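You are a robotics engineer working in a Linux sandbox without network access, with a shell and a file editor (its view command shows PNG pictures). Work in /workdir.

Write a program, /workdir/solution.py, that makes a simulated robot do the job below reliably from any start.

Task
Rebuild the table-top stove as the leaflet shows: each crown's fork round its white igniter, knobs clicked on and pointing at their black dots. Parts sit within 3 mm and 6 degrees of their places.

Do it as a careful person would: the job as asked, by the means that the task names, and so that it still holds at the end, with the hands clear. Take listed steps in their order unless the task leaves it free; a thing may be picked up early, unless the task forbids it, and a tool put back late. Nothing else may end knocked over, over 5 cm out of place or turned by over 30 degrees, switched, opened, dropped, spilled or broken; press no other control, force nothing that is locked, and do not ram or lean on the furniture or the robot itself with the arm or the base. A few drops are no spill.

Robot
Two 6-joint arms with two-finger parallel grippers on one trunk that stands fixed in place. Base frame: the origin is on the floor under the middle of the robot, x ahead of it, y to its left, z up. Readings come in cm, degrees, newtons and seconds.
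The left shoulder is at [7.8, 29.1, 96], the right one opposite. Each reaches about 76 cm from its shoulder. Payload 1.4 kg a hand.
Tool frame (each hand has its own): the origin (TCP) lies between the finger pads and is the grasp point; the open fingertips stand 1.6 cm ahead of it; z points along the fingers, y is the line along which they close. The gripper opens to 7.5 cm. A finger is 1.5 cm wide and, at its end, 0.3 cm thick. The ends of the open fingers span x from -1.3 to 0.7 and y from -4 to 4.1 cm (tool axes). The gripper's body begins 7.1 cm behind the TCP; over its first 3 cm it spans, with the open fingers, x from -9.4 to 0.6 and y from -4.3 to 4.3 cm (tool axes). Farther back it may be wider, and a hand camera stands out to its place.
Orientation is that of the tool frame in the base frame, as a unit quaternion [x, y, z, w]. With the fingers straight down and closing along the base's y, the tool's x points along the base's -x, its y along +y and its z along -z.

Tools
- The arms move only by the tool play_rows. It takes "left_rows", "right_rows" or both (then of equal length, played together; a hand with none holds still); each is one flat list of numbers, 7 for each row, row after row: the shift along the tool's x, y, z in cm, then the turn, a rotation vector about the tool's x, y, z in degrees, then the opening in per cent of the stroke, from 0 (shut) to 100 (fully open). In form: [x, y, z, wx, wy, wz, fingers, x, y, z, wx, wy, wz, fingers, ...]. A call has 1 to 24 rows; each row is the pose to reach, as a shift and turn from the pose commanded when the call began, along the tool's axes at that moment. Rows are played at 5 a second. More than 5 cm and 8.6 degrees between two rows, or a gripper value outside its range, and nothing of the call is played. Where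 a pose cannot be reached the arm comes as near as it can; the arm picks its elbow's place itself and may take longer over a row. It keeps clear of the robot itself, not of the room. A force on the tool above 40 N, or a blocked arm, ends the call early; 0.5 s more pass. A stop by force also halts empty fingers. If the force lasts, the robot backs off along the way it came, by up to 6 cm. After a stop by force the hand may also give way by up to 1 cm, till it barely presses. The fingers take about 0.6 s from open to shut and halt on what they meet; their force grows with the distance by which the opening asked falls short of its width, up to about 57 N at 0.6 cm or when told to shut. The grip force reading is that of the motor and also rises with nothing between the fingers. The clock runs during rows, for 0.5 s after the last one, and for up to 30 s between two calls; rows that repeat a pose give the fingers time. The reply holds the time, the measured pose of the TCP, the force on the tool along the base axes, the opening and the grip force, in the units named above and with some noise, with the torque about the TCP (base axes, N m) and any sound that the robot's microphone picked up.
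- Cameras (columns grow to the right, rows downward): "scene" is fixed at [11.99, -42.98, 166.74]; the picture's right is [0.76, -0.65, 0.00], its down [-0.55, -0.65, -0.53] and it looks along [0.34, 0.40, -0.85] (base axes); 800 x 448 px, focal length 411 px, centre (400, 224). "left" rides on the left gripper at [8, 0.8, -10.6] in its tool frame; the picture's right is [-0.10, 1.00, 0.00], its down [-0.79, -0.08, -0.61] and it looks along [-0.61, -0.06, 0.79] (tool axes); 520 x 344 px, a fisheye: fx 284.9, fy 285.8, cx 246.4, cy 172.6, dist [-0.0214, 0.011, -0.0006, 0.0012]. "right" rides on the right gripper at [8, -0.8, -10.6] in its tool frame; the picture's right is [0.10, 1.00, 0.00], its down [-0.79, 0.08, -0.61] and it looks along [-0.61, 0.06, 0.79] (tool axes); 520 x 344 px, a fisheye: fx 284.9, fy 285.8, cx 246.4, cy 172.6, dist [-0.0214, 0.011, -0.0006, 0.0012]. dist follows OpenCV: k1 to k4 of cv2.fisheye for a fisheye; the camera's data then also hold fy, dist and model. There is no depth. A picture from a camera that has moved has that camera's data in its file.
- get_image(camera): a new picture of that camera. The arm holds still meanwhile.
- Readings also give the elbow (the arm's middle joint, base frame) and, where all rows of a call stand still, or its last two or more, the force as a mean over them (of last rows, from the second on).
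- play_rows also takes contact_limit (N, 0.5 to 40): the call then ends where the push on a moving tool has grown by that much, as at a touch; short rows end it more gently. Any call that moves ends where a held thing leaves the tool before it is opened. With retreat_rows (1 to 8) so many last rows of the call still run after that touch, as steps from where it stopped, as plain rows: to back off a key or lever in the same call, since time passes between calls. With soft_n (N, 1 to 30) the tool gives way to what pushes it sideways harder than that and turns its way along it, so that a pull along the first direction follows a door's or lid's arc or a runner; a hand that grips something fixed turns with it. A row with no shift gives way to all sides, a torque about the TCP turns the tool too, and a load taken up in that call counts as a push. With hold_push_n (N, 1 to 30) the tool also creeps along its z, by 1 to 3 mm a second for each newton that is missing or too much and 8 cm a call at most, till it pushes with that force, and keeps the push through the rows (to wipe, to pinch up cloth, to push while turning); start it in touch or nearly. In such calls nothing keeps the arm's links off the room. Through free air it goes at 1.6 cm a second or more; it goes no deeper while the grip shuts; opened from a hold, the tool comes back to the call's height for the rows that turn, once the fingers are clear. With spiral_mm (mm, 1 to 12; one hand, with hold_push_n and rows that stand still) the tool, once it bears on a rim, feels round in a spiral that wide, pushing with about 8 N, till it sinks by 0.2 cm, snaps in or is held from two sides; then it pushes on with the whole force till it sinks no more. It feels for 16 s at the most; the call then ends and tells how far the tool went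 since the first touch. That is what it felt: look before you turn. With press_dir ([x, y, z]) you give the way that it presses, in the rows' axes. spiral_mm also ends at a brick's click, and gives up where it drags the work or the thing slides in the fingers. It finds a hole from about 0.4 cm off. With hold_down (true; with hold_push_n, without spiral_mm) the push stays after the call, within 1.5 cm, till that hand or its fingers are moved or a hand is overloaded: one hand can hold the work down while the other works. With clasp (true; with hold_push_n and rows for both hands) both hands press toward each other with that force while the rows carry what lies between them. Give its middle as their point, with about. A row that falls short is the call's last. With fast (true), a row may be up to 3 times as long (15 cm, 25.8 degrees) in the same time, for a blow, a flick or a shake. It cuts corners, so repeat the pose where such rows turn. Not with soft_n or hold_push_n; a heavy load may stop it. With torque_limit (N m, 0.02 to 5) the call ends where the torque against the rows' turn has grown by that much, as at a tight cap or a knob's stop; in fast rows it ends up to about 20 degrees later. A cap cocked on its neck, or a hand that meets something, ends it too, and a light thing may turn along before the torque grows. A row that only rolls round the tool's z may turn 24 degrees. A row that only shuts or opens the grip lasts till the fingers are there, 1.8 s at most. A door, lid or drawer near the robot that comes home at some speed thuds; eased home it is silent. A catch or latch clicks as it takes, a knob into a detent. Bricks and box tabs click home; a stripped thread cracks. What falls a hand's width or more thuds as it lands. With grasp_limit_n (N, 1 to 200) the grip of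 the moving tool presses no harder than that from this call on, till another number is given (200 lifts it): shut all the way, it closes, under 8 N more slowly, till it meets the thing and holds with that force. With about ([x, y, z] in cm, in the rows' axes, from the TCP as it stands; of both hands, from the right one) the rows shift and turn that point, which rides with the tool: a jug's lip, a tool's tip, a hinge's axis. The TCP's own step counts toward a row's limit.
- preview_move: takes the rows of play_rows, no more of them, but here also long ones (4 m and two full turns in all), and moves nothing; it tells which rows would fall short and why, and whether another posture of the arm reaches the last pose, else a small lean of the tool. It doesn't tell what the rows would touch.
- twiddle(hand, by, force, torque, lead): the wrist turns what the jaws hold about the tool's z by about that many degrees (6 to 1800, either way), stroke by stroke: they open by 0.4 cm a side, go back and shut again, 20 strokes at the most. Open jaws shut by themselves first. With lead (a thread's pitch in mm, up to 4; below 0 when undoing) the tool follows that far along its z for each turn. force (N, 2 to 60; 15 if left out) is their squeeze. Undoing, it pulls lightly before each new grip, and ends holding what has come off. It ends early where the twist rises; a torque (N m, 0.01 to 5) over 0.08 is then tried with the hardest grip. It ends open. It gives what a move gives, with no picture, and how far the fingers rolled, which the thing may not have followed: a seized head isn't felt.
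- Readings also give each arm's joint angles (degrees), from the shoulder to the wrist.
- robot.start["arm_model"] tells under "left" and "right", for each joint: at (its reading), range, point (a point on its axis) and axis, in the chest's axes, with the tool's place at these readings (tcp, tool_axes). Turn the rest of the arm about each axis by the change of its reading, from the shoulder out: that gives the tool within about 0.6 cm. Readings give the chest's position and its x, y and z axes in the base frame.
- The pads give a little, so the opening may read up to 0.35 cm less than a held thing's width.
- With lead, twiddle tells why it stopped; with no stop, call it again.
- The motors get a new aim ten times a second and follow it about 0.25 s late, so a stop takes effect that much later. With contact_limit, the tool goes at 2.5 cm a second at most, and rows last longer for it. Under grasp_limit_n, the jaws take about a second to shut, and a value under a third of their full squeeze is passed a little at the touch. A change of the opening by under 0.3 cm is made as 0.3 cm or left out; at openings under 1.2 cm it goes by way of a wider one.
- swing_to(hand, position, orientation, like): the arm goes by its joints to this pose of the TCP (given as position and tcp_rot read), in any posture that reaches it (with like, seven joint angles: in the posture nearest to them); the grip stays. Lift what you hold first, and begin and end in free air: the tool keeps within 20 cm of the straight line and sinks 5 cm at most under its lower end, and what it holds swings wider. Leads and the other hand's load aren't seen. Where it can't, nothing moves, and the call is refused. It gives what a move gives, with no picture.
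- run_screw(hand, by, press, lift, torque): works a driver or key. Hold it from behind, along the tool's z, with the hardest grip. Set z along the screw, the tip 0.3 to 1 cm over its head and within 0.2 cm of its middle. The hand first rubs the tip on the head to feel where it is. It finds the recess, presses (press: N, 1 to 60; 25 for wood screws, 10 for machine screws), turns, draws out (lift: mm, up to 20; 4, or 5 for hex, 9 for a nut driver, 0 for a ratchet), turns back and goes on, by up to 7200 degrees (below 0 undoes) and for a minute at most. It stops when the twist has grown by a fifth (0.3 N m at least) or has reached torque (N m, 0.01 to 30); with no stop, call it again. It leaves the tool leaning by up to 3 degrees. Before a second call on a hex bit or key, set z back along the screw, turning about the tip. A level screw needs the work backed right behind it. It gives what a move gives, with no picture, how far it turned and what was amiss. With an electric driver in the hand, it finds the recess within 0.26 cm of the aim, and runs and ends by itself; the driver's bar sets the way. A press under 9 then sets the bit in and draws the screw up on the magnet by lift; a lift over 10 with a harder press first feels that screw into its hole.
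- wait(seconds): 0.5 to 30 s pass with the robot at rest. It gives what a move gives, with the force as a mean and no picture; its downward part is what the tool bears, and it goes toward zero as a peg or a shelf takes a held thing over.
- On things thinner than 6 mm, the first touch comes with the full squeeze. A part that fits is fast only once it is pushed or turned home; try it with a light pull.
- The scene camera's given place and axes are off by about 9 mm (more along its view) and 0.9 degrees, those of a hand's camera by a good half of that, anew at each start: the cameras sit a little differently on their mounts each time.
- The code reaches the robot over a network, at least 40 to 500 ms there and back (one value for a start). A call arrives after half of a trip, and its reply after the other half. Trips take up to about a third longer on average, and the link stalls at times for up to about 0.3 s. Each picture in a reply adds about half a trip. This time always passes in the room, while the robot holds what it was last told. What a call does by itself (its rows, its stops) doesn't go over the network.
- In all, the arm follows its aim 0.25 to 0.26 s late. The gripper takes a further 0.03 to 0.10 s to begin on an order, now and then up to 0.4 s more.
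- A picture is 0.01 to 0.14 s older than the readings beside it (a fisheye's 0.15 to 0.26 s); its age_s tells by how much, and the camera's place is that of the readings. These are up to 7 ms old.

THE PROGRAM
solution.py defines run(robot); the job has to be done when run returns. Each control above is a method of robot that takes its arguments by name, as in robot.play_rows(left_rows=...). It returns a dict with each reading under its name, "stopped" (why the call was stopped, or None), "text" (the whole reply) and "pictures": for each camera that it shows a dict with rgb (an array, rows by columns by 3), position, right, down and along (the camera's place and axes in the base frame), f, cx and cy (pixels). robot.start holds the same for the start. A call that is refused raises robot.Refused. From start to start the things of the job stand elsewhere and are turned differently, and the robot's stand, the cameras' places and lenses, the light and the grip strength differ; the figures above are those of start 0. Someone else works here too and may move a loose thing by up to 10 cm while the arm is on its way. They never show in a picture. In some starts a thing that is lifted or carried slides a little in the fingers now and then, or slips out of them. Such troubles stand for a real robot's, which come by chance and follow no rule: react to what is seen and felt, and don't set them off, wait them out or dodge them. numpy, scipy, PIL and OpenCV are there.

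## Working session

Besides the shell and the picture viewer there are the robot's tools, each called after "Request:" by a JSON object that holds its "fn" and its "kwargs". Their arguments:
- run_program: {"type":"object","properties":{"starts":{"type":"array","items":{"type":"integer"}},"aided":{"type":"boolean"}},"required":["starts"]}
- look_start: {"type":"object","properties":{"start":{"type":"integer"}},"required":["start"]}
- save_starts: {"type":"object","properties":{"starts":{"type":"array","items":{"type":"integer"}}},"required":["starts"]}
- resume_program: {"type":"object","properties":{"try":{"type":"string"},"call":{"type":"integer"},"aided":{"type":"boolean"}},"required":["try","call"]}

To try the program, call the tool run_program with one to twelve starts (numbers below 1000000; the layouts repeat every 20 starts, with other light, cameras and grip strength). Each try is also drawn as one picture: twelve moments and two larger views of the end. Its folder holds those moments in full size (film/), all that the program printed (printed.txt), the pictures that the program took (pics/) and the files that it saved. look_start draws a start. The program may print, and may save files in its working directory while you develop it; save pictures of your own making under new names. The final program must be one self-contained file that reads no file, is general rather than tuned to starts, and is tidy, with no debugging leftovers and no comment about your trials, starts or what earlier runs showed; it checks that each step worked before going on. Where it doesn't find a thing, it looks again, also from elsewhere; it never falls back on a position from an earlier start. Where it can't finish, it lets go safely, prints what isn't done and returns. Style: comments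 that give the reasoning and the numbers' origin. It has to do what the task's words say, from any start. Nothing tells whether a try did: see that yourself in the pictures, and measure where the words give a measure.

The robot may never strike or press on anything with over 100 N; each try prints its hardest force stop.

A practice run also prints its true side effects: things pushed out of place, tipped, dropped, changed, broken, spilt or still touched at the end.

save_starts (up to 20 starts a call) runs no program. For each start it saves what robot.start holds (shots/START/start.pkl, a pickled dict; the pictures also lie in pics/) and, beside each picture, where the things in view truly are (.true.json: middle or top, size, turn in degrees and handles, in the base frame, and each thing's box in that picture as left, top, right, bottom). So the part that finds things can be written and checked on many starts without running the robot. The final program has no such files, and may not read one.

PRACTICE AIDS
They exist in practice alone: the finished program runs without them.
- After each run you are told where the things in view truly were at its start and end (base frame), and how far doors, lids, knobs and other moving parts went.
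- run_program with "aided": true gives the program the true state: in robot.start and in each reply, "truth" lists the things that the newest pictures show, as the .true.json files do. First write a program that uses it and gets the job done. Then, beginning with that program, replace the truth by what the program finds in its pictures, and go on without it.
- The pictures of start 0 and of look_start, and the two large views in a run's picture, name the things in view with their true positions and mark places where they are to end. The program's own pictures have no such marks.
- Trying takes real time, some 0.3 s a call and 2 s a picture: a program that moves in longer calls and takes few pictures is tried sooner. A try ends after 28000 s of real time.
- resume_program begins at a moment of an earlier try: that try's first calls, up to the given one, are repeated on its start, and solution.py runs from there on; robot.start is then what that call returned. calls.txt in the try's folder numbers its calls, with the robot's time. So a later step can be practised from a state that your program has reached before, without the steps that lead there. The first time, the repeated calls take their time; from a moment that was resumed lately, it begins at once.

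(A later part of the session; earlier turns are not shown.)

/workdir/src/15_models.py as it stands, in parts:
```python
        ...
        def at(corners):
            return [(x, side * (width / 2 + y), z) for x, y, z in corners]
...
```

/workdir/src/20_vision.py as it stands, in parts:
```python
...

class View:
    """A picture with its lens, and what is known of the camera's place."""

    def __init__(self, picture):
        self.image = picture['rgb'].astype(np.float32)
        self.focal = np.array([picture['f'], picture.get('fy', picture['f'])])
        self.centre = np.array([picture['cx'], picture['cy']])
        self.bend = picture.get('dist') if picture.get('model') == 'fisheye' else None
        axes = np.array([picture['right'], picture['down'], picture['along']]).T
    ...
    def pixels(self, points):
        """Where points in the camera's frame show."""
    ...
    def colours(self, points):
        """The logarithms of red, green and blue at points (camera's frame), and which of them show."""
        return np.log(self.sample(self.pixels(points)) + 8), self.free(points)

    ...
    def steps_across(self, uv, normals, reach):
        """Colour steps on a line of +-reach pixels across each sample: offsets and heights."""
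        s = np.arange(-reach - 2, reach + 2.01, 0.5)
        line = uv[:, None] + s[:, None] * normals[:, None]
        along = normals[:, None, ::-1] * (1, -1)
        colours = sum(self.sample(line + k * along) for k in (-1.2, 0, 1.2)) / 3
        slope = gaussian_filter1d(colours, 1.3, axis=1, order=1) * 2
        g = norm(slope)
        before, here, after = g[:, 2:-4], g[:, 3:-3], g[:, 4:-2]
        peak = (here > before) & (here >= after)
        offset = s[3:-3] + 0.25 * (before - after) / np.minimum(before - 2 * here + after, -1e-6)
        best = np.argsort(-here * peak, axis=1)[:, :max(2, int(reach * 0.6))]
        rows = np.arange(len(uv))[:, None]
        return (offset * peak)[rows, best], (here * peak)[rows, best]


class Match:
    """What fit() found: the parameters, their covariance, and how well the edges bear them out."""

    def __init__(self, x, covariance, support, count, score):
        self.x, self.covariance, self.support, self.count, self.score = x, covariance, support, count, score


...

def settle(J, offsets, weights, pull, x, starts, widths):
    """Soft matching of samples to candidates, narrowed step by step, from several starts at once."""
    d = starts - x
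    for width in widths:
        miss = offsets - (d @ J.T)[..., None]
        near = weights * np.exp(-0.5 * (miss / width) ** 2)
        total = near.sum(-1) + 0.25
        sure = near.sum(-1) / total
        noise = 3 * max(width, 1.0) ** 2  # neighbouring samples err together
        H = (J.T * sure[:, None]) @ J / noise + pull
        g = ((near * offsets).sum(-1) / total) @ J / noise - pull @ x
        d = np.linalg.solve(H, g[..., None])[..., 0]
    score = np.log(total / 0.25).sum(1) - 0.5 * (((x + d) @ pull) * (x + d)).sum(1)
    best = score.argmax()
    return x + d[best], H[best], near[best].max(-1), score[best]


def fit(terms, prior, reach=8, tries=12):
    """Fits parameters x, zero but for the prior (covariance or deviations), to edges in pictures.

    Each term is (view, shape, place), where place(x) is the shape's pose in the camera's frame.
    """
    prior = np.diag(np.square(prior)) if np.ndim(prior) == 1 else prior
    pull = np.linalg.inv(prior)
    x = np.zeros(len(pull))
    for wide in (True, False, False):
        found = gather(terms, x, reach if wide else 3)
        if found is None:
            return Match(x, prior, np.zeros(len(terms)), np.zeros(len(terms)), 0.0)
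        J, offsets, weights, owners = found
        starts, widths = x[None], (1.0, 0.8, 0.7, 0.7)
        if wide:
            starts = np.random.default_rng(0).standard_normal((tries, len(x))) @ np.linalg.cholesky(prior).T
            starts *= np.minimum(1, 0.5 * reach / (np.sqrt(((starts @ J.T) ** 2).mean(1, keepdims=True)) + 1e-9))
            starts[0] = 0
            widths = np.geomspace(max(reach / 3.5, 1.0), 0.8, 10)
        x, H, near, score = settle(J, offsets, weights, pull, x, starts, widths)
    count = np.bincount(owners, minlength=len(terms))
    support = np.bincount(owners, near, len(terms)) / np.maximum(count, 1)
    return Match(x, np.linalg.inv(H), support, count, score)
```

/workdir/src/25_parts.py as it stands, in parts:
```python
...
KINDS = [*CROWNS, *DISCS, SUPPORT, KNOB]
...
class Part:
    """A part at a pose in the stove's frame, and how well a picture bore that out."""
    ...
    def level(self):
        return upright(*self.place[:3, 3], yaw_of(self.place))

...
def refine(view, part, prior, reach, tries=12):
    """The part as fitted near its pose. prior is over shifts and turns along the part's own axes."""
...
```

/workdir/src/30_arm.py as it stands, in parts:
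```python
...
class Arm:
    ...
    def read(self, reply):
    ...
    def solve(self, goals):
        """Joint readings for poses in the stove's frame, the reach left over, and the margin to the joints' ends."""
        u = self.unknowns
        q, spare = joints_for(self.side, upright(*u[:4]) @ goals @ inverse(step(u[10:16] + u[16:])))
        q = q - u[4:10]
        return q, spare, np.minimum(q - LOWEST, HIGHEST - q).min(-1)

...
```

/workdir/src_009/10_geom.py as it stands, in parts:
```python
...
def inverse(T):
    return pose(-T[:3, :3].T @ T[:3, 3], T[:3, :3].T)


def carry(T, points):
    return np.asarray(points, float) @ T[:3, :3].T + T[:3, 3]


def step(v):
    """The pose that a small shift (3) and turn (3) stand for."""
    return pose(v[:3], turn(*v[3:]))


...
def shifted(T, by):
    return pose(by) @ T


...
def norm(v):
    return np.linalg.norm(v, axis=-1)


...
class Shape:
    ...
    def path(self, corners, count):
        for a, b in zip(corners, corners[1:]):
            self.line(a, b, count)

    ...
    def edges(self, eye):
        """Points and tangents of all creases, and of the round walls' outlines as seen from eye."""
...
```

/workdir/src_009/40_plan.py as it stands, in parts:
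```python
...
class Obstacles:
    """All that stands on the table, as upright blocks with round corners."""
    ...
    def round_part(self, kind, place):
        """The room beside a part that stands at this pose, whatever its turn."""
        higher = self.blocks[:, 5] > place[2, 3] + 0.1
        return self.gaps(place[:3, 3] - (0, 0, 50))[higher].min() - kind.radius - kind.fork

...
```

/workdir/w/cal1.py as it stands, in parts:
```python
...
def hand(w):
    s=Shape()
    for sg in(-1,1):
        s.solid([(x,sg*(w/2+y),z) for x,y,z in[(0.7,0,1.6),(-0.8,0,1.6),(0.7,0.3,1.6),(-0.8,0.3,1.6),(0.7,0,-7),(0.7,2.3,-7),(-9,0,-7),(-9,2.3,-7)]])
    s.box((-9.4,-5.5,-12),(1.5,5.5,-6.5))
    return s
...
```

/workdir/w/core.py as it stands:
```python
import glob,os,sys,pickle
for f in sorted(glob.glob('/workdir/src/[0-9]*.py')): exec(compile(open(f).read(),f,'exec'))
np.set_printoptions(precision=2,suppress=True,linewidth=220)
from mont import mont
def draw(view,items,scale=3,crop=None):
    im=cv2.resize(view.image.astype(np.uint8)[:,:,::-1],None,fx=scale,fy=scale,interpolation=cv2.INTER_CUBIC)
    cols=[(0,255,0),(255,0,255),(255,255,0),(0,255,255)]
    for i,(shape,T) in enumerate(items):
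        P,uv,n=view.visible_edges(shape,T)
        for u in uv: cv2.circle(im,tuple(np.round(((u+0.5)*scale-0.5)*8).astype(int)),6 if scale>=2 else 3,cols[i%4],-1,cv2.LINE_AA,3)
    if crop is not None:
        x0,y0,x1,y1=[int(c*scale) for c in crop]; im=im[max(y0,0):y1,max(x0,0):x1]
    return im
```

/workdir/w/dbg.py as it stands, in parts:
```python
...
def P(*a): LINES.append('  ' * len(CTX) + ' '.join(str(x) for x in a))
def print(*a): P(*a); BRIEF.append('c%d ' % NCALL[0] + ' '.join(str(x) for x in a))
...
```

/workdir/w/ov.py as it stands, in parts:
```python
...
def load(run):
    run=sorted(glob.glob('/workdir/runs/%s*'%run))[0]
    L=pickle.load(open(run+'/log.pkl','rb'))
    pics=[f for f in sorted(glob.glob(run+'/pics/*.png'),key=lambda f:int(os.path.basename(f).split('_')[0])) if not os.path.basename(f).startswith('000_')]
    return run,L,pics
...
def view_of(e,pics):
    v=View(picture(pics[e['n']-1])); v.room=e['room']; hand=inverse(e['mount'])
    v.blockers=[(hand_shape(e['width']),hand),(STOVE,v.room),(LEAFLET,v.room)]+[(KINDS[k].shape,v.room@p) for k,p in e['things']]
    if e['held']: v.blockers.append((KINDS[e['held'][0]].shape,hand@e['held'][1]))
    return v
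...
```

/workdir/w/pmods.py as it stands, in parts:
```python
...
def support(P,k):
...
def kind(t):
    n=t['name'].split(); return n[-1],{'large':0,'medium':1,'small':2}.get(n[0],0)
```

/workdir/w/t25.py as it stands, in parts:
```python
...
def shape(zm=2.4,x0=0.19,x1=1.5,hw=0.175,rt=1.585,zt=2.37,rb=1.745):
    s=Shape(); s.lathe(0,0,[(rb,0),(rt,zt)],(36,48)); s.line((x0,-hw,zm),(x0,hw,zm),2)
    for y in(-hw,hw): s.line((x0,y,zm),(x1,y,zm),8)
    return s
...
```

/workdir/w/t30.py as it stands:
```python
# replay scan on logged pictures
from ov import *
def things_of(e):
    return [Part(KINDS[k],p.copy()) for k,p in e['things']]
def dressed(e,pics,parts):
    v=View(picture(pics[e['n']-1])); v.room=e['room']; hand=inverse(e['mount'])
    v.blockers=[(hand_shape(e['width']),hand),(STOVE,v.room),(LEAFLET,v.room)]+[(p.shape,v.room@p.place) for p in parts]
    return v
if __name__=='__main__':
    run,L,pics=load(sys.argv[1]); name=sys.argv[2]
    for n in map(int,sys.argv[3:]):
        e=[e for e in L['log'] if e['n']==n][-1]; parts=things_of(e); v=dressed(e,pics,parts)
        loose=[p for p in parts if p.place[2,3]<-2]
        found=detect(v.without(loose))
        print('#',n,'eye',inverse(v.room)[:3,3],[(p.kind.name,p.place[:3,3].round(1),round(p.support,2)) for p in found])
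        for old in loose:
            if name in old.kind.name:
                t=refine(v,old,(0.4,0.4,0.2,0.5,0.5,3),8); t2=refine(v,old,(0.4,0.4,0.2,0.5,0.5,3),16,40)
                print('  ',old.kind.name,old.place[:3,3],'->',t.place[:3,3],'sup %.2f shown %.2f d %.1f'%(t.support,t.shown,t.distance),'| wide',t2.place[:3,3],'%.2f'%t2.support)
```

View /workdir/w/a.png

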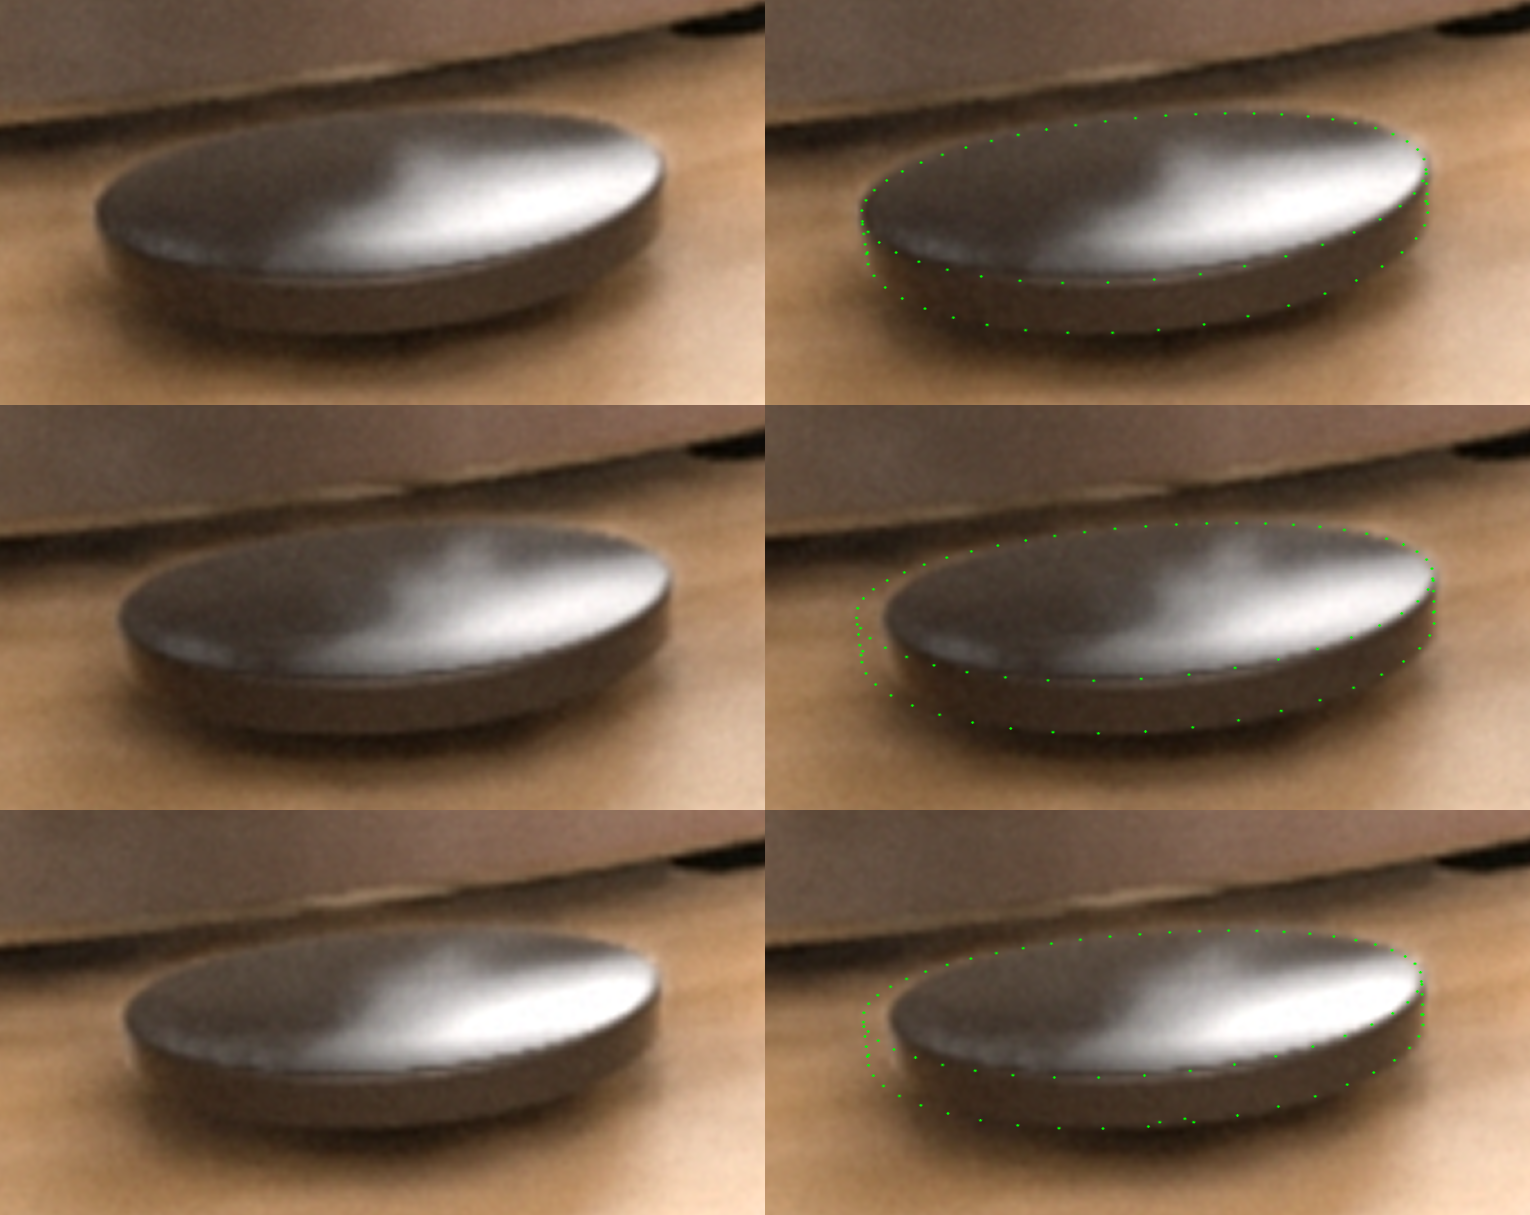

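```bash
cd /workdir/w && cat > t32.py <<'EOF'
from t30 import *
run,L,pics=load(sys.argv[1]); name=sys.argv[2]
for n in map(int,sys.argv[3:]):
    e=[e for e in L['log'] if e['n']==n][-1]; parts=things_of(e); v=dressed(e,pics,parts)
    for old in parts:
        if name in old.kind.name and old.place[2,3]<-2 and norm((v.room@old.place)[:3,3])<22:
            T=v.room@old.place; res=[]; rng=np.random.default_rng(1)
            for tilt in (0.5,1.5):
              res=[]
              for i in range(60):
                x0=np.r_[rng.normal(size=3)*(0.35,0.2,0.2),0,0,0]
                m=fit([(v,old.shape,lambda x:T@step(x0)@step(x))],(0.4,0.4,0.3,tilt,tilt,0.01),4,6)
                res.append((m.score,m.support[0],(old.place@step(x0)@step(m.x))[:3,3],m.x[3:5]))
              res.sort(key=lambda r:-r[0])
              for r in res[:12:4]: print(n,tilt,'%.1f %.2f'%r[:2],r[2],r[3])
EOF
python t32.py 013_start9 "large disc" 53 56 64
```

```text
53 0.5 80.7 0.51 [-16.56  -8.12  -4.74] [-0.34 -0.11]
53 0.5 80.6 0.51 [-16.56  -8.11  -4.74] [-0.34 -0.09]
53 0.5 80.1 0.51 [-16.56  -8.12  -4.74] [-0.36 -0.11]
53 1.5 83.7 0.54 [-16.5   -8.14  -4.72] [-0.91 -0.89]
53 1.5 83.3 0.54 [-16.5   -8.14  -4.73] [-0.91 -0.71]
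53 1.5 82.7 0.53 [-16.49  -8.14  -4.74] [-0.88 -0.55]
56 0.5 77.9 0.50 [-16.31  -8.37  -4.55] [ 0.09 -0.26]
56 0.5 76.9 0.50 [-16.33  -8.36  -4.55] [ 0.09 -0.24]
56 0.5 75.9 0.49 [-16.39  -8.35  -4.53] [ 0.1 -0.2]
56 1.5 86.4 0.52 [-16.18  -8.38  -4.31] [0.75 1.78]
56 1.5 78.7 0.50 [-16.28  -8.36  -4.59] [-0.83 -0.77]
56 1.5 78.0 0.48 [-16.29  -8.36  -4.58] [-0.57 -0.85]
64 0.5 77.9 0.47 [-16.4   -8.39  -4.54] [ 0.15 -0.11]
64 0.5 70.2 0.42 [-16.96  -8.02  -4.4 ] [-0.14  0.17]
64 0.5 61.9 0.40 [-16.19  -8.46  -5.17] [0.12 0.18]
64 1.5 79.6 0.49 [-16.33  -8.41  -4.49] [-0.09 -1.88]
64 1.5 77.7 0.47 [-16.39  -8.39  -4.54] [ 0.36 -0.32]
64 1.5 70.7 0.44 [-16.78  -8.12  -4.46] [-0.57  0.06]
```

```bash
cd /workdir && python - <<'EOF'
import re
p='src/20_vision.py'; s=open(p).read()
old=s[s.index("def settle("):s.index("def fit(")]
new='''def settle(J, offsets, weights, pull, x, starts, widths):
    """Soft matching of samples to candidates, from several starts at once, each narrowed at its own rate."""
    d = starts - x
    for width in widths:
        miss = offsets - (d @ J.T)[..., None]
        near = weights * np.exp(-0.5 * (miss / width[:, None, None]) ** 2)
        total = near.sum(-1) + 0.25
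        noise = 3 * np.maximum(width[:, None], 1.0) ** 2  # neighbouring samples err together
        H = (J.T * (near.sum(-1) / total / noise)[:, None]) @ J + pull
        g = ((near * offsets).sum(-1) / total / noise) @ J - pull @ x
        d = np.linalg.solve(H, g[..., None])[..., 0]
    score = np.log(total / 0.25).sum(1) - 0.5 * (((x + d) @ pull) * (x + d)).sum(1)
    best = score.argmax()
    return x + d[best], H[best], near[best].max(-1), score[best]


'''
s=s.replace(old,new)
s=s.replace("starts, widths = x[None], (1.0, 0.8, 0.7, 0.7)","starts, widths = x[None], np.array([[1.0], [0.8], [0.7], [0.7]])")
s=s.replace("widths = np.geomspace(max(reach / 3.5, 1.0), 0.8, 10)","# A wide match reaches far, but is drawn off by shadows beside faint edges.\n            widths = np.geomspace(np.geomspace(max(reach / 3.5, 1.0), 1.2, tries), 0.8, 10)")
open('w/20_new.py','w').write(s)
EOF
cd w && cat > t33.py <<'EOF'
# right vs wrong support in close-ups
from t30 import *
import core, multiprocessing as mp
variant=sys.argv[1]
G=core.__dict__
if variant!='old':
    src=open('/workdir/w/20_new.py').read(); exec(src[src.index('def settle('):],G)
if 'dark' in variant:
    src=open('/workdir/w/20_new.py').read()
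    src=src.replace("        g = norm(slope)\n","        g = norm(slope) / np.sqrt(np.clip(colours.mean(2) / 130, 0.25, 1))\n")
    ns=dict(G); exec(src[src.index('class View'):src.index('class Match')],ns); View.steps_across=ns['View'].steps_across
TR=int(sys.argv[2])
def one(run):
    run,L,pics=load(run); out=[]; rng=np.random.default_rng(0); seen={}
    for e in L['log']:
        if e['ctx']!=['take'] or len(e.get('found',[]))!=1: continue
        k,place=e['found'][0]; seen[k]=seen.get(k,0)+1
        if seen[k]>9: continue
        parts=things_of(e); v=dressed(e,pics,parts)
        me=min((p for p in parts if p.kind is KINDS[k]),key=lambda p:norm(p.place[:2,3]-place[:2,3]),default=None)
        if me is None: continue
        st=me.at(shifted(place,rng.normal(size=3)*(0.2,0.2,0.15)))
        r=refine(v,st,(0.3,0.3,0.25,0.7,0.7,3),10,TR)
        ws=[]
        for i in range(6):
            p=shifted(place,level(rng.uniform(0,360))*(2*me.kind.radius+1))
            if Obstacles([q for q in parts if q is not me]).round_part(me.kind,p)<0: continue
            w=refine(v,Part(me.kind,p),(0.3,0.3,0.25,0.7,0.7,3),10,TR)
            if w.shown>0.7: ws.append(w.support)
        out.append((k,r.support,norm(r.place[:3,3]-place[:3,3]),ws,run[-7:],e['n']))
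    return out
with mp.Pool(8) as P: R=sum(P.map(one,[os.path.basename(r)+'' for r in sorted(glob.glob('/workdir/runs/013_start*'))]),[])
for fam,ks in (('crown',(0,1,2)),('disc',(3,4,5)),('supp',(6,)),('knob',(7,))):
    r=[x for x in R if x[0] in ks]; ws=sum((x[3] for x in r),[])
    print(variant,TR,fam,len(r),'right',np.percentile([x[1] for x in r],[0,2,10,50]),'wrong',len(ws),np.percentile(ws or [0],[50,90,98,100]),'moved',np.percentile([x[2] for x in r],[50,90,98]))
EOF
nproc; export OMP_NUM_THREADS=1; time python t33.py old 12; python t33.py new 48; python t33.py newdark 48
```

```text
2
old 12 crown 167 right [0.54 0.64 0.69 0.76] wrong 259 [0.12 0.19 0.26 0.3 ] moved [0.01 0.03 0.06]
old 12 disc 221 right [0.46 0.48 0.54 0.69] wrong 543 [0.18 0.28 0.35 0.64] moved [0.02 0.09 0.17]
old 12 supp 73 right [0.64 0.65 0.69 0.73] wrong 50 [0.14 0.25 0.29 0.3 ] moved [0.01 0.02 0.02]
old 12 knob 73 right [0.59 0.65 0.73 0.81] wrong 244 [0.12 0.18 0.25 0.34] moved [0.02 0.06 0.08]
new 48 crown 167 right [0.54 0.65 0.69 0.76] wrong 259 [0.12 0.19 0.26 0.31] moved [0.01 0.03 0.05]
new 48 disc 221 right [0.46 0.48 0.54 0.69] wrong 544 [0.18 0.28 0.34 0.63] moved [0.02 0.09 0.17]
new 48 supp 73 right [0.64 0.65 0.69 0.73] wrong 53 [0.15 0.25 0.28 0.29] moved [0.01 0.01 0.02]
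new 48 knob 73 right [0.59 0.65 0.73 0.81] wrong 244 [0.12 0.19 0.25 0.33] moved [0.02 0.06 0.08]
newdark 48 crown 167 right [0.54 0.64 0.69 0.78] wrong 260 [0.13 0.21 0.28 0.35] moved [0.03 0.06 0.08]
newdark 48 disc 221 right [0.5  0.52 0.58 0.72] wrong 541 [0.19 0.3  0.36 0.64] moved [0.06 0.12 0.19]
newdark 48 supp 73 right [0.68 0.69 0.7  0.75] wrong 51 [0.17 0.27 0.3  0.3 ] moved [0.05 0.08 0.09]
newdark 48 knob 73 right [0.65 0.67 0.71 0.81] wrong 244 [0.13 0.2  0.28 0.31] moved [0.06 0.1  0.14]
real	0m19.514s
user	0m37.003s
sys	0m0.822s
```

```bash
cd /workdir && cp w/20_new.py src/20_vision.py; grep -n -B14 -A6 -m1 "refused" runs/013_start13/log.txt | cut -c1-200; cat > w/t34.py <<'EOF'
from ov import *
run,L,pics=load(sys.argv[1]); a,b=int(sys.argv[2]),int(sys.argv[3])
for c in L['calls']:
    if a<=c['call']<=b: print(c['call'],c['hand'][0],'/'.join(c['ctx']),c['rows'],'q',c['q'].round(1),'aim-q',(c['aim']-c['q']).round(1),'tool',c['tool'][:3,3].round(1),'F',c['force'],c['width'])
EOF
cd w; python t34.py 013_start13 300 318
```

```text
213-  #86 c299 fix 0.60/268 d0.09
214-  SITS pan support 0.73 [ 0.09  0.    0.28 -0.26]
215-TAKE pan support right [ 19.82 -37.98  -4.71] tilt 50 head 15 cost 8.0 final c299
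216-  #87 c302 fix NO 0.81/8 d0.30
217-  loose 4 k(-9,-29) k(-20,-15) ps(21,-38) k(-17,20)
218-  close [ 20.69 -37.93  -4.98] 60.7 miss [ 0.69  0.44 -4.95]
219-  #88 c304 fix NO 0.72/3 d0.29
220-  close [ 20.67 -37.71  -4.99] 60.5 miss [-0.17  0.29 -0.38]
221-  #89 c308 fix NO 0.58/4 d0.05
222-  close [ 20.66 -37.8   -4.95] 60.6 miss [-0.05 -0.08  0.02]
223-seat c310 
224-Setback: the right arm cannot reach [-0.9  4.   8.1].
225-clear_hand c310 
226-  lower c312 
227:Setback: a move was refused: row 1 steps farther than a row can; nothing moved.
228-clear_hand c314 
229-  lower c316 
230-Setback: a move was refused: row 1 steps farther than a row can; nothing moved.
231-clear_hand c318 
232-  lower c320 
233-Setback: a move was refused: row 1 steps farther than a row can; nothing moved.
300 l take 22 q [-24.4   3.4  96.8  80.1  90.  -24.3] aim-q [-0.3 -0.3  0.4 -0.3  0.1 -0.4] tool [-27.9  33.1  21.3] F [0.4, 0.0, -0.9] 2.27
301 r take 19 q [ -2.4  67.5  45.5  19.   75.8 -12.7] aim-q [ 0.4  0.1  0.7 -0.7  0.1  0.2] tool [ 14.6 -39.9   4.1] F [3.5, 0.1, -0.7] 3.05
303 r take 6 q [ -1.9  74.8  41.3  15.7  76.3 -12.6] aim-q [ 0.2  0.1  0.4 -0.3  0.1 -0. ] tool [ 15.4 -39.5  -0.5] F [-2.0, -0.3, -1.3] 3.05
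305 r take 4 q [ -1.6  74.9  42.4  15.6  76.5 -12.4] aim-q [ 0.1 -0.4  0.8 -0.8  0.1  0.2] tool [ 15.  -39.1  -1.3] F [-3.7, 0.4, 1.5] 3.05
306 r take 1 q [ -1.6  74.7  42.5  15.1  76.5 -12.4] aim-q [ 0.1 -0.3  0.4 -0.7  0.1  0.2] tool [ 15.2 -39.2  -1. ] F [-1.1, -0.7, -0.1] 3.05
307 r take 1 q [ -1.6  74.7  42.3  14.9  76.5 -12.4] aim-q [ 0.1 -0.2  0.1 -0.4  0.1  0.3] tool [ 15.3 -39.2  -0.8] F [-1.5, -0.7, -0.7] 3.05
309 r take 2 q [ -1.7  74.7  42.3  14.9  76.4 -12.3] aim-q [ 0.1 -0.2  0.2 -0.3  0.2  0.2] tool [ 15.3 -39.2  -0.8] F [-1.1, -0.4, -0.2] 0.67
310 r take 11 q [ -1.6  70.6  39.9  21.3  76.6 -12.3] aim-q [ 0.  -1.7 -0.7 -2.7 -0.6 -0. ] tool [ 15.3 -39.2   3.8] F [3.7, -1.1, -3.4] 0.67
311 r clear_hand 4 q [ -1.7  69.3  38.   24.8  76.6 -12.3] aim-q [ 0.1 -1.5 -1.3 -2.6 -0.4 -0. ] tool [ 15.2 -39.3   5.7] F [-1.2, 0.3, -2.0] 0.67
312 r clear_hand 5 q [ -1.6  70.   41.5  20.3  76.6 -12.2] aim-q [-0.  -0.  -1.6 -2.2 -0.8 -0.1] tool [ 15.2 -39.2   3.6] F [2.7, -0.6, -0.5] 0.67
313 r clear_hand/lower 6 q [ -1.7  74.1  42.1  15.8  76.5 -12.2] aim-q [-0.  -0.5 -0.9 -3.  -0.8 -0.3] tool [ 15.3 -39.2  -0.3] F [-4.3, -0.2, -1.5] 0.67
314 r clear_hand/lower 5 q [ -1.8  74.7  42.6  14.   76.4 -12.2] aim-q [ 0.2 -0.  -1.  -2.4 -0.7 -0.3] tool [ 15.5 -39.4  -0.7] F [-2.3, -1.1, -1.8] 0.67
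315 r clear_hand 7 q [ -1.7  73.4  40.6  17.2  76.3 -12.2] aim-q [-0.  -2.1 -0.1 -3.1 -0.5 -0.1] tool [ 15.7 -39.3   1.2] F [-2.2, -0.2, -1.8] 0.67
316 r clear_hand 4 q [ -1.6  71.2  39.   21.7  76.4 -12.5] aim-q [ 0.  -2.1 -0.1 -3.1 -0.5 -0. ] tool [ 15.4 -39.2   3.7] F [-0.6, -0.4, -2.0] 0.67
317 r clear_hand/lower 9 q [ -1.7  73.2  44.1  14.6  76.4 -12.3] aim-q [ 0.  -0.1 -1.6 -2.2 -0.6  0.2] tool [ 15.1 -39.3  -0.3] F [0.0, -0.3, -1.6] 0.67
318 r clear_hand/lower 5 q [ -1.7  74.7  42.5  14.1  76.2 -12.3] aim-q [ 0.  -0.2 -1.5 -2.4 -0.4 -0. ] tool [ 15.5 -39.2  -0.7] F [-1.4, 0.2, -1.7] 0.67
```

```bash
cd /workdir && for s in 12 10 6 4 5 15 8 3; do echo "== $s"; grep -n -E "Setback|STOP" runs/013_start$s/log.txt | grep -v "cannot reach" | cut -c1-130 | head -12; done
```

```text
== 12
39:  STOP stopped in row 1 (left hand): the held thing left the tool; the commanded pose is now the measured one
40:Setback: the left arm was stopped: stopped in row 1 (left hand): the held thing left the tool; the commanded pose is now the me
69:Setback: the medium crown does not lie as it was seen before.
89:Setback: the medium crown does not lie as it was seen before.
187:Setback: the stove is not where it was.
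== 10
145:  STOP stopped in row 6 (right hand): the held thing left the tool; the commanded pose is now the measured one
146:Setback: the right arm was stopped: stopped in row 6 (right hand): the held thing left the tool; the commanded pose is now the
389:    STOP stopped in row 6 (right hand): the held thing left the tool; the commanded pose is now the measured one
390:Setback: the right arm was stopped: stopped in row 6 (right hand): the held thing left the tool; the commanded pose is now the
549:Setback: the knob does not lie as it was seen before.
554:Setback: the knob does not lie as it was seen before.
== 6
36:  STOP stopped in row 7 (left hand): the held thing left the tool; the commanded pose is now the measured one
37:Setback: the left arm was stopped: stopped in row 7 (left hand): the held thing left the tool; the commanded pose is now the me
215:Setback: the small disc does not go into its seat.
410:Setback: the pan support does not lie as it was seen before.
415:Setback: the pan support does not lie as it was seen before.
507:  STOP stopped in row 7 (right hand): the held thing left the tool; the commanded pose is now the measured one
508:Setback: the right arm was stopped: stopped in row 7 (right hand): the held thing left the tool; the commanded pose is now the
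609:  STOP stopped in row 9 (right hand): the held thing left the tool; the commanded pose is now the measured one
610:Setback: the right arm was stopped: stopped in row 9 (right hand): the held thing left the tool; the commanded pose is now the
747:Setback: the knob does not lie as it was seen before.
== 4
116:Setback: the fingers do not get to the large disc.
245:  STOP stopped in row 7 (right hand): the held thing left the tool; the commanded pose is now the measured one
246:Setback: the right arm was stopped: stopped in row 7 (right hand): the held thing left the tool; the commanded pose is now the
== 5
404:Setback: the small disc is not where it was.
429:Setback: the small disc is not where it was.
== 15
76:  STOP stopped in row 7 (right hand): the held thing left the tool; the commanded pose is now the measured one
77:Setback: the right arm was stopped: stopped in row 7 (right hand): the held thing left the tool; the commanded pose is now the 
244:Setback: the large disc is not where it was.
258:  STOP stopped in row 3 (left hand): the held thing left the tool; the commanded pose is now the measured one
259:Setback: the left arm was stopped: stopped in row 3 (left hand): the held thing left the tool; the commanded pose is now the m
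== 8
321:  STOP stopped in row 6 (right hand): the held thing left the tool; the commanded pose is now the measured one
322:Setback: the right arm was stopped: stopped in row 6 (right hand): the held thing left the tool; the commanded pose is now the
395:  STOP stopped in row 8 (right hand): the held thing left the tool; the commanded pose is now the measured one
396:Setback: the right arm was stopped: stopped in row 8 (right hand): the held thing left the tool; the commanded pose is now the
== 3
```

```bash
cd /workdir && c() { echo "== $1"; sed -n "$2p" runs/013_start$1/log.txt | cut -c1-150; }; c 12 62,72; c 12 84,92; c 12 183,189; c 10 544,558; c 6 404,418; c 4 102,116
```

```text
== 12
  let_go c66 
    press 1 [ 2.99 13.94  0.63] [-2.8, 0.7, -1.0]
  #24 c70 fix 0.68/534 d0.09
  SITS large crown 0.83 [0.06 0.02 0.19 0.32]
TAKE medium crown left [-17.     1.49  -4.76] tilt 10 head -7 cost 12.9 [-17.     1.49] c70
  #25 c72 fix 0.69/206 d0.21
  loose 11 k(-19,-22) ld(-17,-30) k(-15,-15) md(-14,-42) mc(-17,1) sc(-16,-6) ps(6,-32) sd(-23,-38) ps(-13,33) k(-16,20) ps(6,32)
Setback: the medium crown does not lie as it was seen before.
clear_hand c72 
TAKE medium crown left [-17.     1.45  -4.75] tilt 10 head 11 cost 13.0 [-17.     1.45] c74
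  #26 c76 fix 0.67/245 d0.18
== 12
    let_go c87 
      press 1 [-16.78   1.46  -4.68] [0.5, -0.8, 1.7]
TAKE medium crown right [-17.03   1.43  -4.75] tilt 48 head 74 cost 6.8 final c90
  #30 c94 fix 0.59/370 d0.25
  loose 11 k(-19,-22) ld(-17,-30) k(-16,-15) md(-14,-42) sc(-16,-6) ps(6,-32) sd(-23,-38) ps(-13,33) k(-16,20) ps(6,32) mc(-17,1)
Setback: the medium crown does not lie as it was seen before.
clear_hand c94 
TAKE medium crown right [-16.87   1.16  -4.79] tilt 48 head 70 cost 6.9 final c96
  #31 c98 fix 0.57/380 d0.20
== 12
  close [-16.33  -4.72  -4.86] 0.2 miss [ 0.12  0.05 -0.26]
  #63 c234 fix 0.69/274 d0.05
  close [-16.34  -4.68  -4.86] 0.2 miss [-0.02  0.09 -0.  ]
seat c236 
Setback: the stove is not where it was.
clear_hand c238 
  lower c240 
== 10
  #144 c663 fix 0.71/460 d0.11
  SITS knob 0.86 [ 0.04 -0.01  0.25 -0.37]
TAKE knob right [-23.02 -18.57  -4.75] tilt 19 head -38 cost 1.8 final c663
  #145 c665 fix 0.77/173 d0.15
  loose 5 ps(-10,34) ps(10,33) ld(-8,-39) sd(-16,-37) k(-18,-27)
Setback: the knob does not lie as it was seen before.
clear_hand c665 
TAKE knob right [-17.6  -27.02  -4.74] tilt 19 head -27 cost 1.6 final c667
  #146 c669 fix 0.78/142 d0.16
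  loose 5 ps(-10,34) ps(10,33) ld(-8,-39) sd(-16,-37) k(-18,-27)
Setback: the knob does not lie as it was seen before.
clear_hand c669 
TAKE knob right [-17.54 -26.98  -4.79] tilt 19 head -56 cost 1.7 final c671
  #147 c673 fix NO 0.79/51 d0.21
  loose 5 ps(-10,34) ps(10,33) ld(-8,-39) sd(-16,-37) k(-18,-27)
== 6
    press 4 [-11.08  36.26  -5.1 ] [0.2, -1.5, 8.9]
    let_go c525 
      press 2 [-11.05  36.38  -5.1 ] [-4.0, -0.2, 5.6]
TAKE pan support right [ 13.41 -32.24  -4.68] tilt 50 head 46 cost 6.9 final c528
  #124 c531 fix 0.52/472 d0.20
  loose 6 k(-19,19) k(-15,-6) k(-21,-25) ps(14,-32) ps(9,33) ps(-11,36)
Setback: the pan support does not lie as it was seen before.
clear_hand c531 
TAKE pan support right [ 13.65 -31.95  -4.89] tilt 30 head -7 cost 3.0 final c533
  #125 c535 fix NO 0.78/83 d0.10
  loose 5 k(-19,19) k(-15,-6) k(-21,-25) ps(9,33) ps(-11,36)
Setback: the pan support does not lie as it was seen before.
clear_hand c535 
survey c537 [ 14. -32.   0.]
  #126 c539 fix 0.77/138 d0.17
== 4
  #39 c119 fix 0.67/469 d0.05
  SITS small crown 0.81 [0.02 0.01 0.52 0.07]
TAKE large disc right [ -9.56 -28.38  -4.76] tilt 10 head 14 cost 9.9 [-17.  -8.] c119
  #40 c121 fix 0.60/439 d0.25
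  loose 9 sd(-1,-36) k(-19,-30) k(-20,-17) md(-15,-39) ld(-10,-28) ps(17,-35) k(-16,23) ps(-15,36) ps(15,33)
  close [ -9.49 -28.32  -4.89] -0.0 miss [ 0.1  -0.12 -5.29]
  #41 c124 fix 0.56/300 d0.06
  close [ -9.48 -28.32  -4.86] -0.0 miss [ 0.3   0.04 -0.23]
  #42 c129 fix 0.56/305 d0.04
  close [ -9.45 -28.31  -4.88] -0.0 miss [ 0.28  0.04 -0.22]
  #43 c134 fix 0.57/305 d0.02
  close [ -9.45 -28.29  -4.88] 0.0 miss [ 0.26  0.03 -0.2 ]
  #44 c139 fix 0.57/303 d0.03
  close [ -9.43 -28.29  -4.9 ] 0.0 miss [ 0.29  0.04 -0.2 ]
Setback: the fingers do not get to the large disc.
```

```bash
cd /workdir && c() { echo "== $1"; sed -n "$2p" runs/013_start$1/log.txt | cut -c1-170; }; c 6 150,215; c 5 398,405; c 15 238,245
```

```text
== 6
    press 1 [ 3.12 13.98  1.59] [0.4, 0.0, 1.7]
  #56 c191 fix 0.76/555 d0.10
  SITS large disc 0.85 [ 0.1  -0.05  0.14  0.  ]
TAKE medium disc right [-13.27 -37.16  -4.76] tilt 25 head -14 cost 2.4 final c191
  #57 c194 fix 0.71/221 d0.15
  loose 8 md(-13,-37) k(-19,19) k(-15,-6) k(-21,-24) sd(-21,-32) ps(13,-32) ps(-11,35) ps(10,33)
  close [-13.1  -37.08  -4.84] 0.0 miss [ 0.44 -0.11 -4.39]
  #58 c196 fix 0.69/129 d0.13
  close [-13.15 -37.08  -4.74] 0.0 miss [ 0.13 -0.12 -0.19]
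  #59 c201 fix 0.69/125 d0.14
  close [-13.19 -37.11  -4.7 ] 0.0 miss [ 0.12 -0.14 -0.14]
  #60 c206 fix 0.70/127 d0.08
  close [-13.19 -37.08  -4.68] 0.0 miss [-0.09  0.02 -0.16]
seat c208 
  #61 c210 fix 0.68/276 d0.23 load 0.65  [-0.  -0.   0.   0.1 -0.  -0. ] at [  3.1  -14.11   5.22] lean 0.3 yaw -0.2 w 4.87
  #62 c215 fix 0.75/259 d0.07 load 0.62  [ 0.  -0.   0.  -0.2 -0.8 -0. ] at [  3.02 -13.91   2.49] lean 0.8 yaw 0.1 w 4.87
  push_in c215 
    press 1 [  3.09 -14.13   1.53] [4.5, 1.2, 0.6]
    #63 c218 fix 0.74/242 d0.09 load 0.60  [ 0.  -0.   0.   0.1  0.1 -0. ] at [  3.05 -14.07   1.54] lean 1.2 yaw -0.0 w 4.87
  let_go c218 
    press 1 [  3.04 -14.12   1.5 ] [-4.1, -0.6, -0.9]
  #64 c222 fix 0.66/285 d0.02
  SITS medium disc 0.73 [ 0.08 -0.07  1.17  0.  ]
TAKE small disc right [-20.68 -31.64  -4.77] tilt 40 head 0 cost 4.7 final c222
  #65 c224 fix 0.49/505 d0.15
  loose 7 k(-19,19) k(-15,-6) k(-21,-25) sd(-21,-32) ps(13,-32) ps(-11,35) ps(10,33)
  close [-20.72 -31.68  -4.73] 0.0 miss [ 0.21 -0.1  -4.53]
  #66 c227 fix 0.64/337 d0.06
  close [-20.72 -31.67  -4.76] 0.0 miss [ 0.28  0.05 -0.07]
  #67 c232 fix 0.65/344 d0.07
  close [-20.69 -31.64  -4.74] 0.0 miss [-0.14  0.07 -0.04]
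seat c234 
  #68 c236 fix 0.75/343 d0.21 load 0.71 SLID [-0.5  0.   0.2 -0.  -1.   0. ] at [ 3.52 -0.01  5.18] lean 1.3 yaw 0.3 w 3.95
  #69 c241 fix 0.76/331 d0.14 load 0.60  [-0.   0.  -0.  -0.1  0.1  0.1] at [3.   0.03 2.54] lean 0.2 yaw 0.1 w 3.95
  push_in c241 
    press 1 [3.28 0.07 1.93] [2.2, 0.3, 4.2]
    #70 c244 fix 0.74/314 d0.09 load 0.63  [-0.   0.  -0.   0.1 -0.3  0.1] at [3.27 0.13 2.  ] lean 0.3 yaw 0.1 w 3.95
  #71 c249 fix 0.76/330 d0.09 load 0.58  [ 0.   0.  -0.  -0.1 -0.4  0.1] at [3.14 0.09 2.56] lean 0.5 yaw 0.2 w 3.95
  push_in c249 
    press 1 [3.23 0.12 2.  ] [2.4, 1.7, 2.5]
    #72 c252 fix 0.75/311 d0.12 load 0.65  [ 0.   0.  -0.   0.1 -0.4  0.1] at [3.3  0.02 2.02] lean 0.9 yaw -0.2 w 3.95
  #73 c258 fix 0.75/333 d0.16 load 0.67  [-0.   0.  -0.   0.1 -0.3  0.1] at [ 2.77 -0.09  2.16] lean 0.3 yaw -0.0 w 3.95
  #74 c263 fix 0.76/330 d0.11 load 0.61  [ 0.   0.  -0.  -0.1 -0.5  0.1] at [ 2.94 -0.03  2.61] lean 0.4 yaw -0.2 w 3.95
  push_in c263 
    press 1 [3.08 0.17 2.01] [1.6, 1.8, 3.6]
    #75 c266 fix 0.75/312 d0.17 load 0.66  [-0.   0.  -0.   0.1 -0.5  0.1] at [3.22 0.06 2.01] lean 0.6 yaw 0.1 w 3.95
  #76 c270 fix 0.76/338 d0.12 load 0.60  [ 0.   0.  -0.  -0.2 -0.7  0.3] at [2.91 0.13 2.57] lean 0.6 yaw -0.2 w 3.95
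  push_in c270 
    press 1 [3.03 0.2  1.92] [0.8, 0.6, 1.3]
    #77 c273 fix 0.75/315 d0.16 load 0.64  [ 0.   0.  -0.   0.1 -0.7  0.1] at [3.16 0.15 2.01] lean 0.5 yaw 0.3 w 3.95
  #78 c276 fix 0.76/332 d0.19 load 0.59  [ 0.   0.  -0.  -0.1 -0.6  0.1] at [2.89 0.03 2.46] lean 0.2 yaw 0.1 w 3.95
  #79 c278 fix 0.75/334 d0.07 load 0.57  [ 0.   0.  -0.  -0.1 -0.7  0.1] at [2.92 0.02 2.6 ] lean 0.2 yaw 0.0 w 3.95
  #80 c280 fix 0.75/329 d0.02 load 0.58  [ 0.   0.  -0.  -0.2 -0.8  0.1] at [ 2.98 -0.08  2.6 ] lean 0.2 yaw 0.0 w 3.95
  push_in c280 
    press 1 [ 3.11 -0.02  1.94] [-4.2, -1.9, 1.7]
    #81 c283 fix 0.75/311 d0.10 load 0.60  [ 0.   0.  -0.   0.1 -1.   0.1] at [ 3.16 -0.08  2.01] lean 0.5 yaw -0.1 w 3.95
  #82 c288 fix 0.75/320 d0.10 load 0.62  [ 0.   0.  -0.   0.1 -0.9  0.1] at [3.16 0.02 2.28] lean 0.3 yaw 0.1 w 3.95
  push_in c288 
    press 1 [3.39 0.11 1.85] [-3.8, -2.3, 1.4]
    #83 c291 fix 0.75/308 d0.17 load 0.57  [ 0.   0.  -0.   0.1 -1.1  0.2] at [3.44 0.11 2.01] lean 0.4 yaw -0.0 w 3.95
  #84 c297 fix 0.77/344 d0.11 load 0.55  [ 0.  -0.  -0.  -0.1 -1.4 -0. ] at [2.82 0.14 2.66] lean 0.5 yaw 0.3 w 3.95
  #85 c301 fix 0.77/328 d0.08 load 0.52  [ 0.   0.  -0.  -0.1 -1.3  0.1] at [ 2.86 -0.06  2.49] lean 0.2 yaw -0.3 w 3.95
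  push_in c301 
    press 1 [ 3.05 -0.    2.  ] [1.5, 1.8, 3.1]
    #86 c304 fix 0.75/313 d0.02 load 0.60  [ 0.   0.  -0.   0.1 -1.4  0.1] at [ 3.03 -0.    2.02] lean 0.5 yaw -0.1 w 3.95
Setback: the small disc does not go into its seat.
== 5
  #102 c468 fix NO 0.86/12 d0.27
  loose 8 k(-16,21) ps(11,-32) k(-20,-20) ps(-10,35) ps(10,33) k(-15,-16) ld(-15,-7) sd(-0,-37)
  close [ -0.06 -37.53  -4.77] 0.1 miss [ 0.02 -0.   -4.57]
  #103 c470 fix NO 0.86/9 d0.33
  close [ -0.04 -37.66  -4.8 ] 0.1 miss [ 0.22 -0.06 -0.28]
  #104 c472 fix NO 0.76/7 d0.36
Setback: the small disc is not where it was.
clear_hand c472 
== 15
      press 1 [-15.45  -5.73  -4.62] [-0.1, 0.0, -0.6]
TAKE large disc left [-15.47  -5.69  -4.66] tilt 40 head -15 cost 5.8 final c295
  #73 c297 fix 0.64/513 d0.27
  loose 9 k(-19,23) k(-16,-22) k(-18,-15) ps(5,-34) md(-18,-30) sd(-10,-37) ps(-13,37) ps(18,31) ld(-15,-6)
  close [-15.42  -5.71  -4.81] 74.9 miss [-0.23 -0.07 -4.88]
  #74 c299 fix 0.52/193 d0.12
Setback: the large disc is not where it was.
clear_hand c299 
```

```bash
cd /workdir/w && cat t5.py | head -30; python - <<'EOF'
import pickle
L=pickle.load(open('/workdir/runs/013_start6/log.pkl','rb'))
e=[e for e in L['log'] if e['n']==70][-1]
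for t in e['truth']: print(t)
EOF
```

```text
from core import *
import time
G4,Ts=pickle.load(open('g4.pkl','rb')); F,M=pickle.load(open('f2.pkl','rb'))
A0={h:inverse(step(np.array(a))) for h,a in {'left':[8,.79,-10.56,-28.49,-31.37,91.78],'right':[7.91,-.77,-10.73,-30.59,-27.74,81.1]}.items()}
def truths(T):
    St=upright(*T[0]['centre'][:2],74+STOVE_HEIGHT,T[0]['yaw']+90); out=[]
    for t in T[1:]:
        k=[k for k in KINDS if all(w in t['name'] for w in k.name.split())]
        if not k: continue
        k=k[0]; yaw=t['yaw']+(90 if k.period==360 else 0); c=np.r_[t['centre'][:2],t['foot_top_z'][0]]
        if isinstance(k,Crown): c+=0.6*level(yaw)
        out.append(Part(k,inverse(St)@upright(*c,yaw)))
    return out
LEAF=Shape(); LEAF.solid([(x,y,z) for y in(-21,21) for x,z in((15,-4.75),(34,-4.75),(25,21))])
def allviews():
  for run in sorted(glob.glob('../runs/006_*')):
    L=pickle.load(open(run+'/log.pkl','rb')); tr=truths(L[0]['truth'])
    for e in L:
        if 'pic' in e and e.get('hand'):
            h=e['hand']; T,sup,cnt=Ts[run,h,e['tag']]
            if cnt<200: continue
            v=View(e['pic']); v.room=T@pose((.146,0,0)); v.blockers=[(hand_shape(e['r'][h+'_width']),A0[h]@M[run[-7:]+h]),(STOVE,v.room),(LEAF,v.room)]; v.key=(run[-7:],h,e['tag'])
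            yield v,tr
if __name__=='__main__':
    import collections
    st=collections.Counter(); t0=time.time(); n=0
    for v,tr in allviews():
        if v.key[2] not in('high','high2','v1','v8','v11','v12','v13','v15'): continue
        n+=1; found=[]
        for p in detect(v):
{'name': 'table-top stove', 'centre': [56.3, -0.7, 77.4], 'size': [43.0, 22.0, 6.8], 'yaw': -91.0, 'tilt': 0, 'foot_top_z': [74.0, 80.8]}
{'name': 'large burner crown', 'centre': [58.9, 13.3, 80.2], 'size': [5.6, 6.8, 1.6], 'yaw': -91.0, 'tilt': 0, 'foot_top_z': [79.4, 81.0]}
{'name': 'large burner disc', 'centre': [59.5, 13.3, 81.0], 'size': [5.9, 5.9, 1.2], 'yaw': -58.0, 'tilt': 0, 'foot_top_z': [80.4, 81.6]}
{'name': 'pan support', 'centre': [66.4, 32.4, 76.1], 'size': [12.2, 12.2, 4.3], 'yaw': -89.0, 'tilt': 0, 'foot_top_z': [74.0, 78.3]}
{'name': 'small burner crown', 'centre': [58.7, -0.8, 80.2], 'size': [3.8, 5.0, 1.6], 'yaw': -91.0, 'tilt': 0, 'foot_top_z': [79.4, 81.0]}
{'name': 'small burner disc', 'centre': [58.9, -0.7, 81.6], 'size': [4.1, 4.1, 1.2], 'yaw': 123.0, 'tilt': 1, 'foot_top_z': [81.0, 82.2]}
{'name': 'pan support', 'centre': [69.6, -33.0, 76.1], 'size': [12.2, 12.2, 4.3], 'yaw': 37.0, 'tilt': 0, 'foot_top_z': [74.0, 78.3]}
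{'name': 'medium burner crown', 'centre': [58.5, -14.8, 80.2], 'size': [4.7, 5.9, 1.6], 'yaw': -90.0, 'tilt': 0, 'foot_top_z': [79.4, 81.0]}
{'name': 'medium burner disc', 'centre': [59.0, -14.8, 81.0], 'size': [5.0, 5.0, 1.2], 'yaw': -102.0, 'tilt': 0, 'foot_top_z': [80.4, 81.6]}
{'name': 'pan support', 'centre': [45.5, 34.5, 76.1], 'size': [12.2, 12.2, 4.3], 'yaw': -177.0, 'tilt': 0, 'foot_top_z': [74.0, 78.3]}
{'name': 'red stove knob', 'centre': [37.7, 19.0, 75.2], 'size': [3.6, 3.6, 2.4], 'yaw': 77.0, 'tilt': 0, 'foot_top_z': [74.0, 76.4]}
{'name': 'red stove knob', 'centre': [41.6, -6.4, 75.2], 'size': [3.6, 3.6, 2.4], 'yaw': 179.0, 'tilt': 0, 'foot_top_z': [74.0, 76.4]}
{'name': 'red stove knob', 'centre': [35.1, -25.1, 75.2], 'size': [3.6, 3.6, 2.4], 'yaw': 163.0, 'tilt': 0, 'foot_top_z': [74.0, 76.4]}
{'name': 'leaflet', 'centre': [79.4, -1.0, 87.3], 'size': [42.0, 19.3, 26.5], 'yaw': -90.0, 'tilt': 0, 'foot_top_z': [74.0, 100.5]}
```

```bash
cd /workdir/w && cat > t35.py <<'EOF'
from t30 import *
run,L,pics=load(sys.argv[1]); ims=[]
for n in map(int,sys.argv[2:]):
    e=[e for e in L['log'] if e['n']==n][-1]; v=view_of(e,pics); hand=inverse(e['mount']); sh=KINDS[e['held'][0]].shape
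    first=[f for f in L['log'] if f['n']<=n and 'taken' in f and f['held'][0]==e['held'][0]]
    row=[]
    u=np.round(v.pixels(carry(hand@e['held'][1],(0,0,0.8)))); crop=(u[0]-70,u[1]-45,u[0]+70,u[1]+45)
    for items in ([],[(sh,hand@e['taken'])],[(sh,hand@e['held'][1])]):
        row.append(draw(v,items,3.7,crop)[::-1,::-1])
    ims.append(np.hstack(row))
W=max(i.shape[1] for i in ims)
cv2.imwrite('a.png',np.vstack([np.pad(i,((0,0),(0,W-i.shape[1]),(0,0))) for i in ims]))
EOF
python t35.py 013_start6 68 69 70
```

```text
(no output)
```

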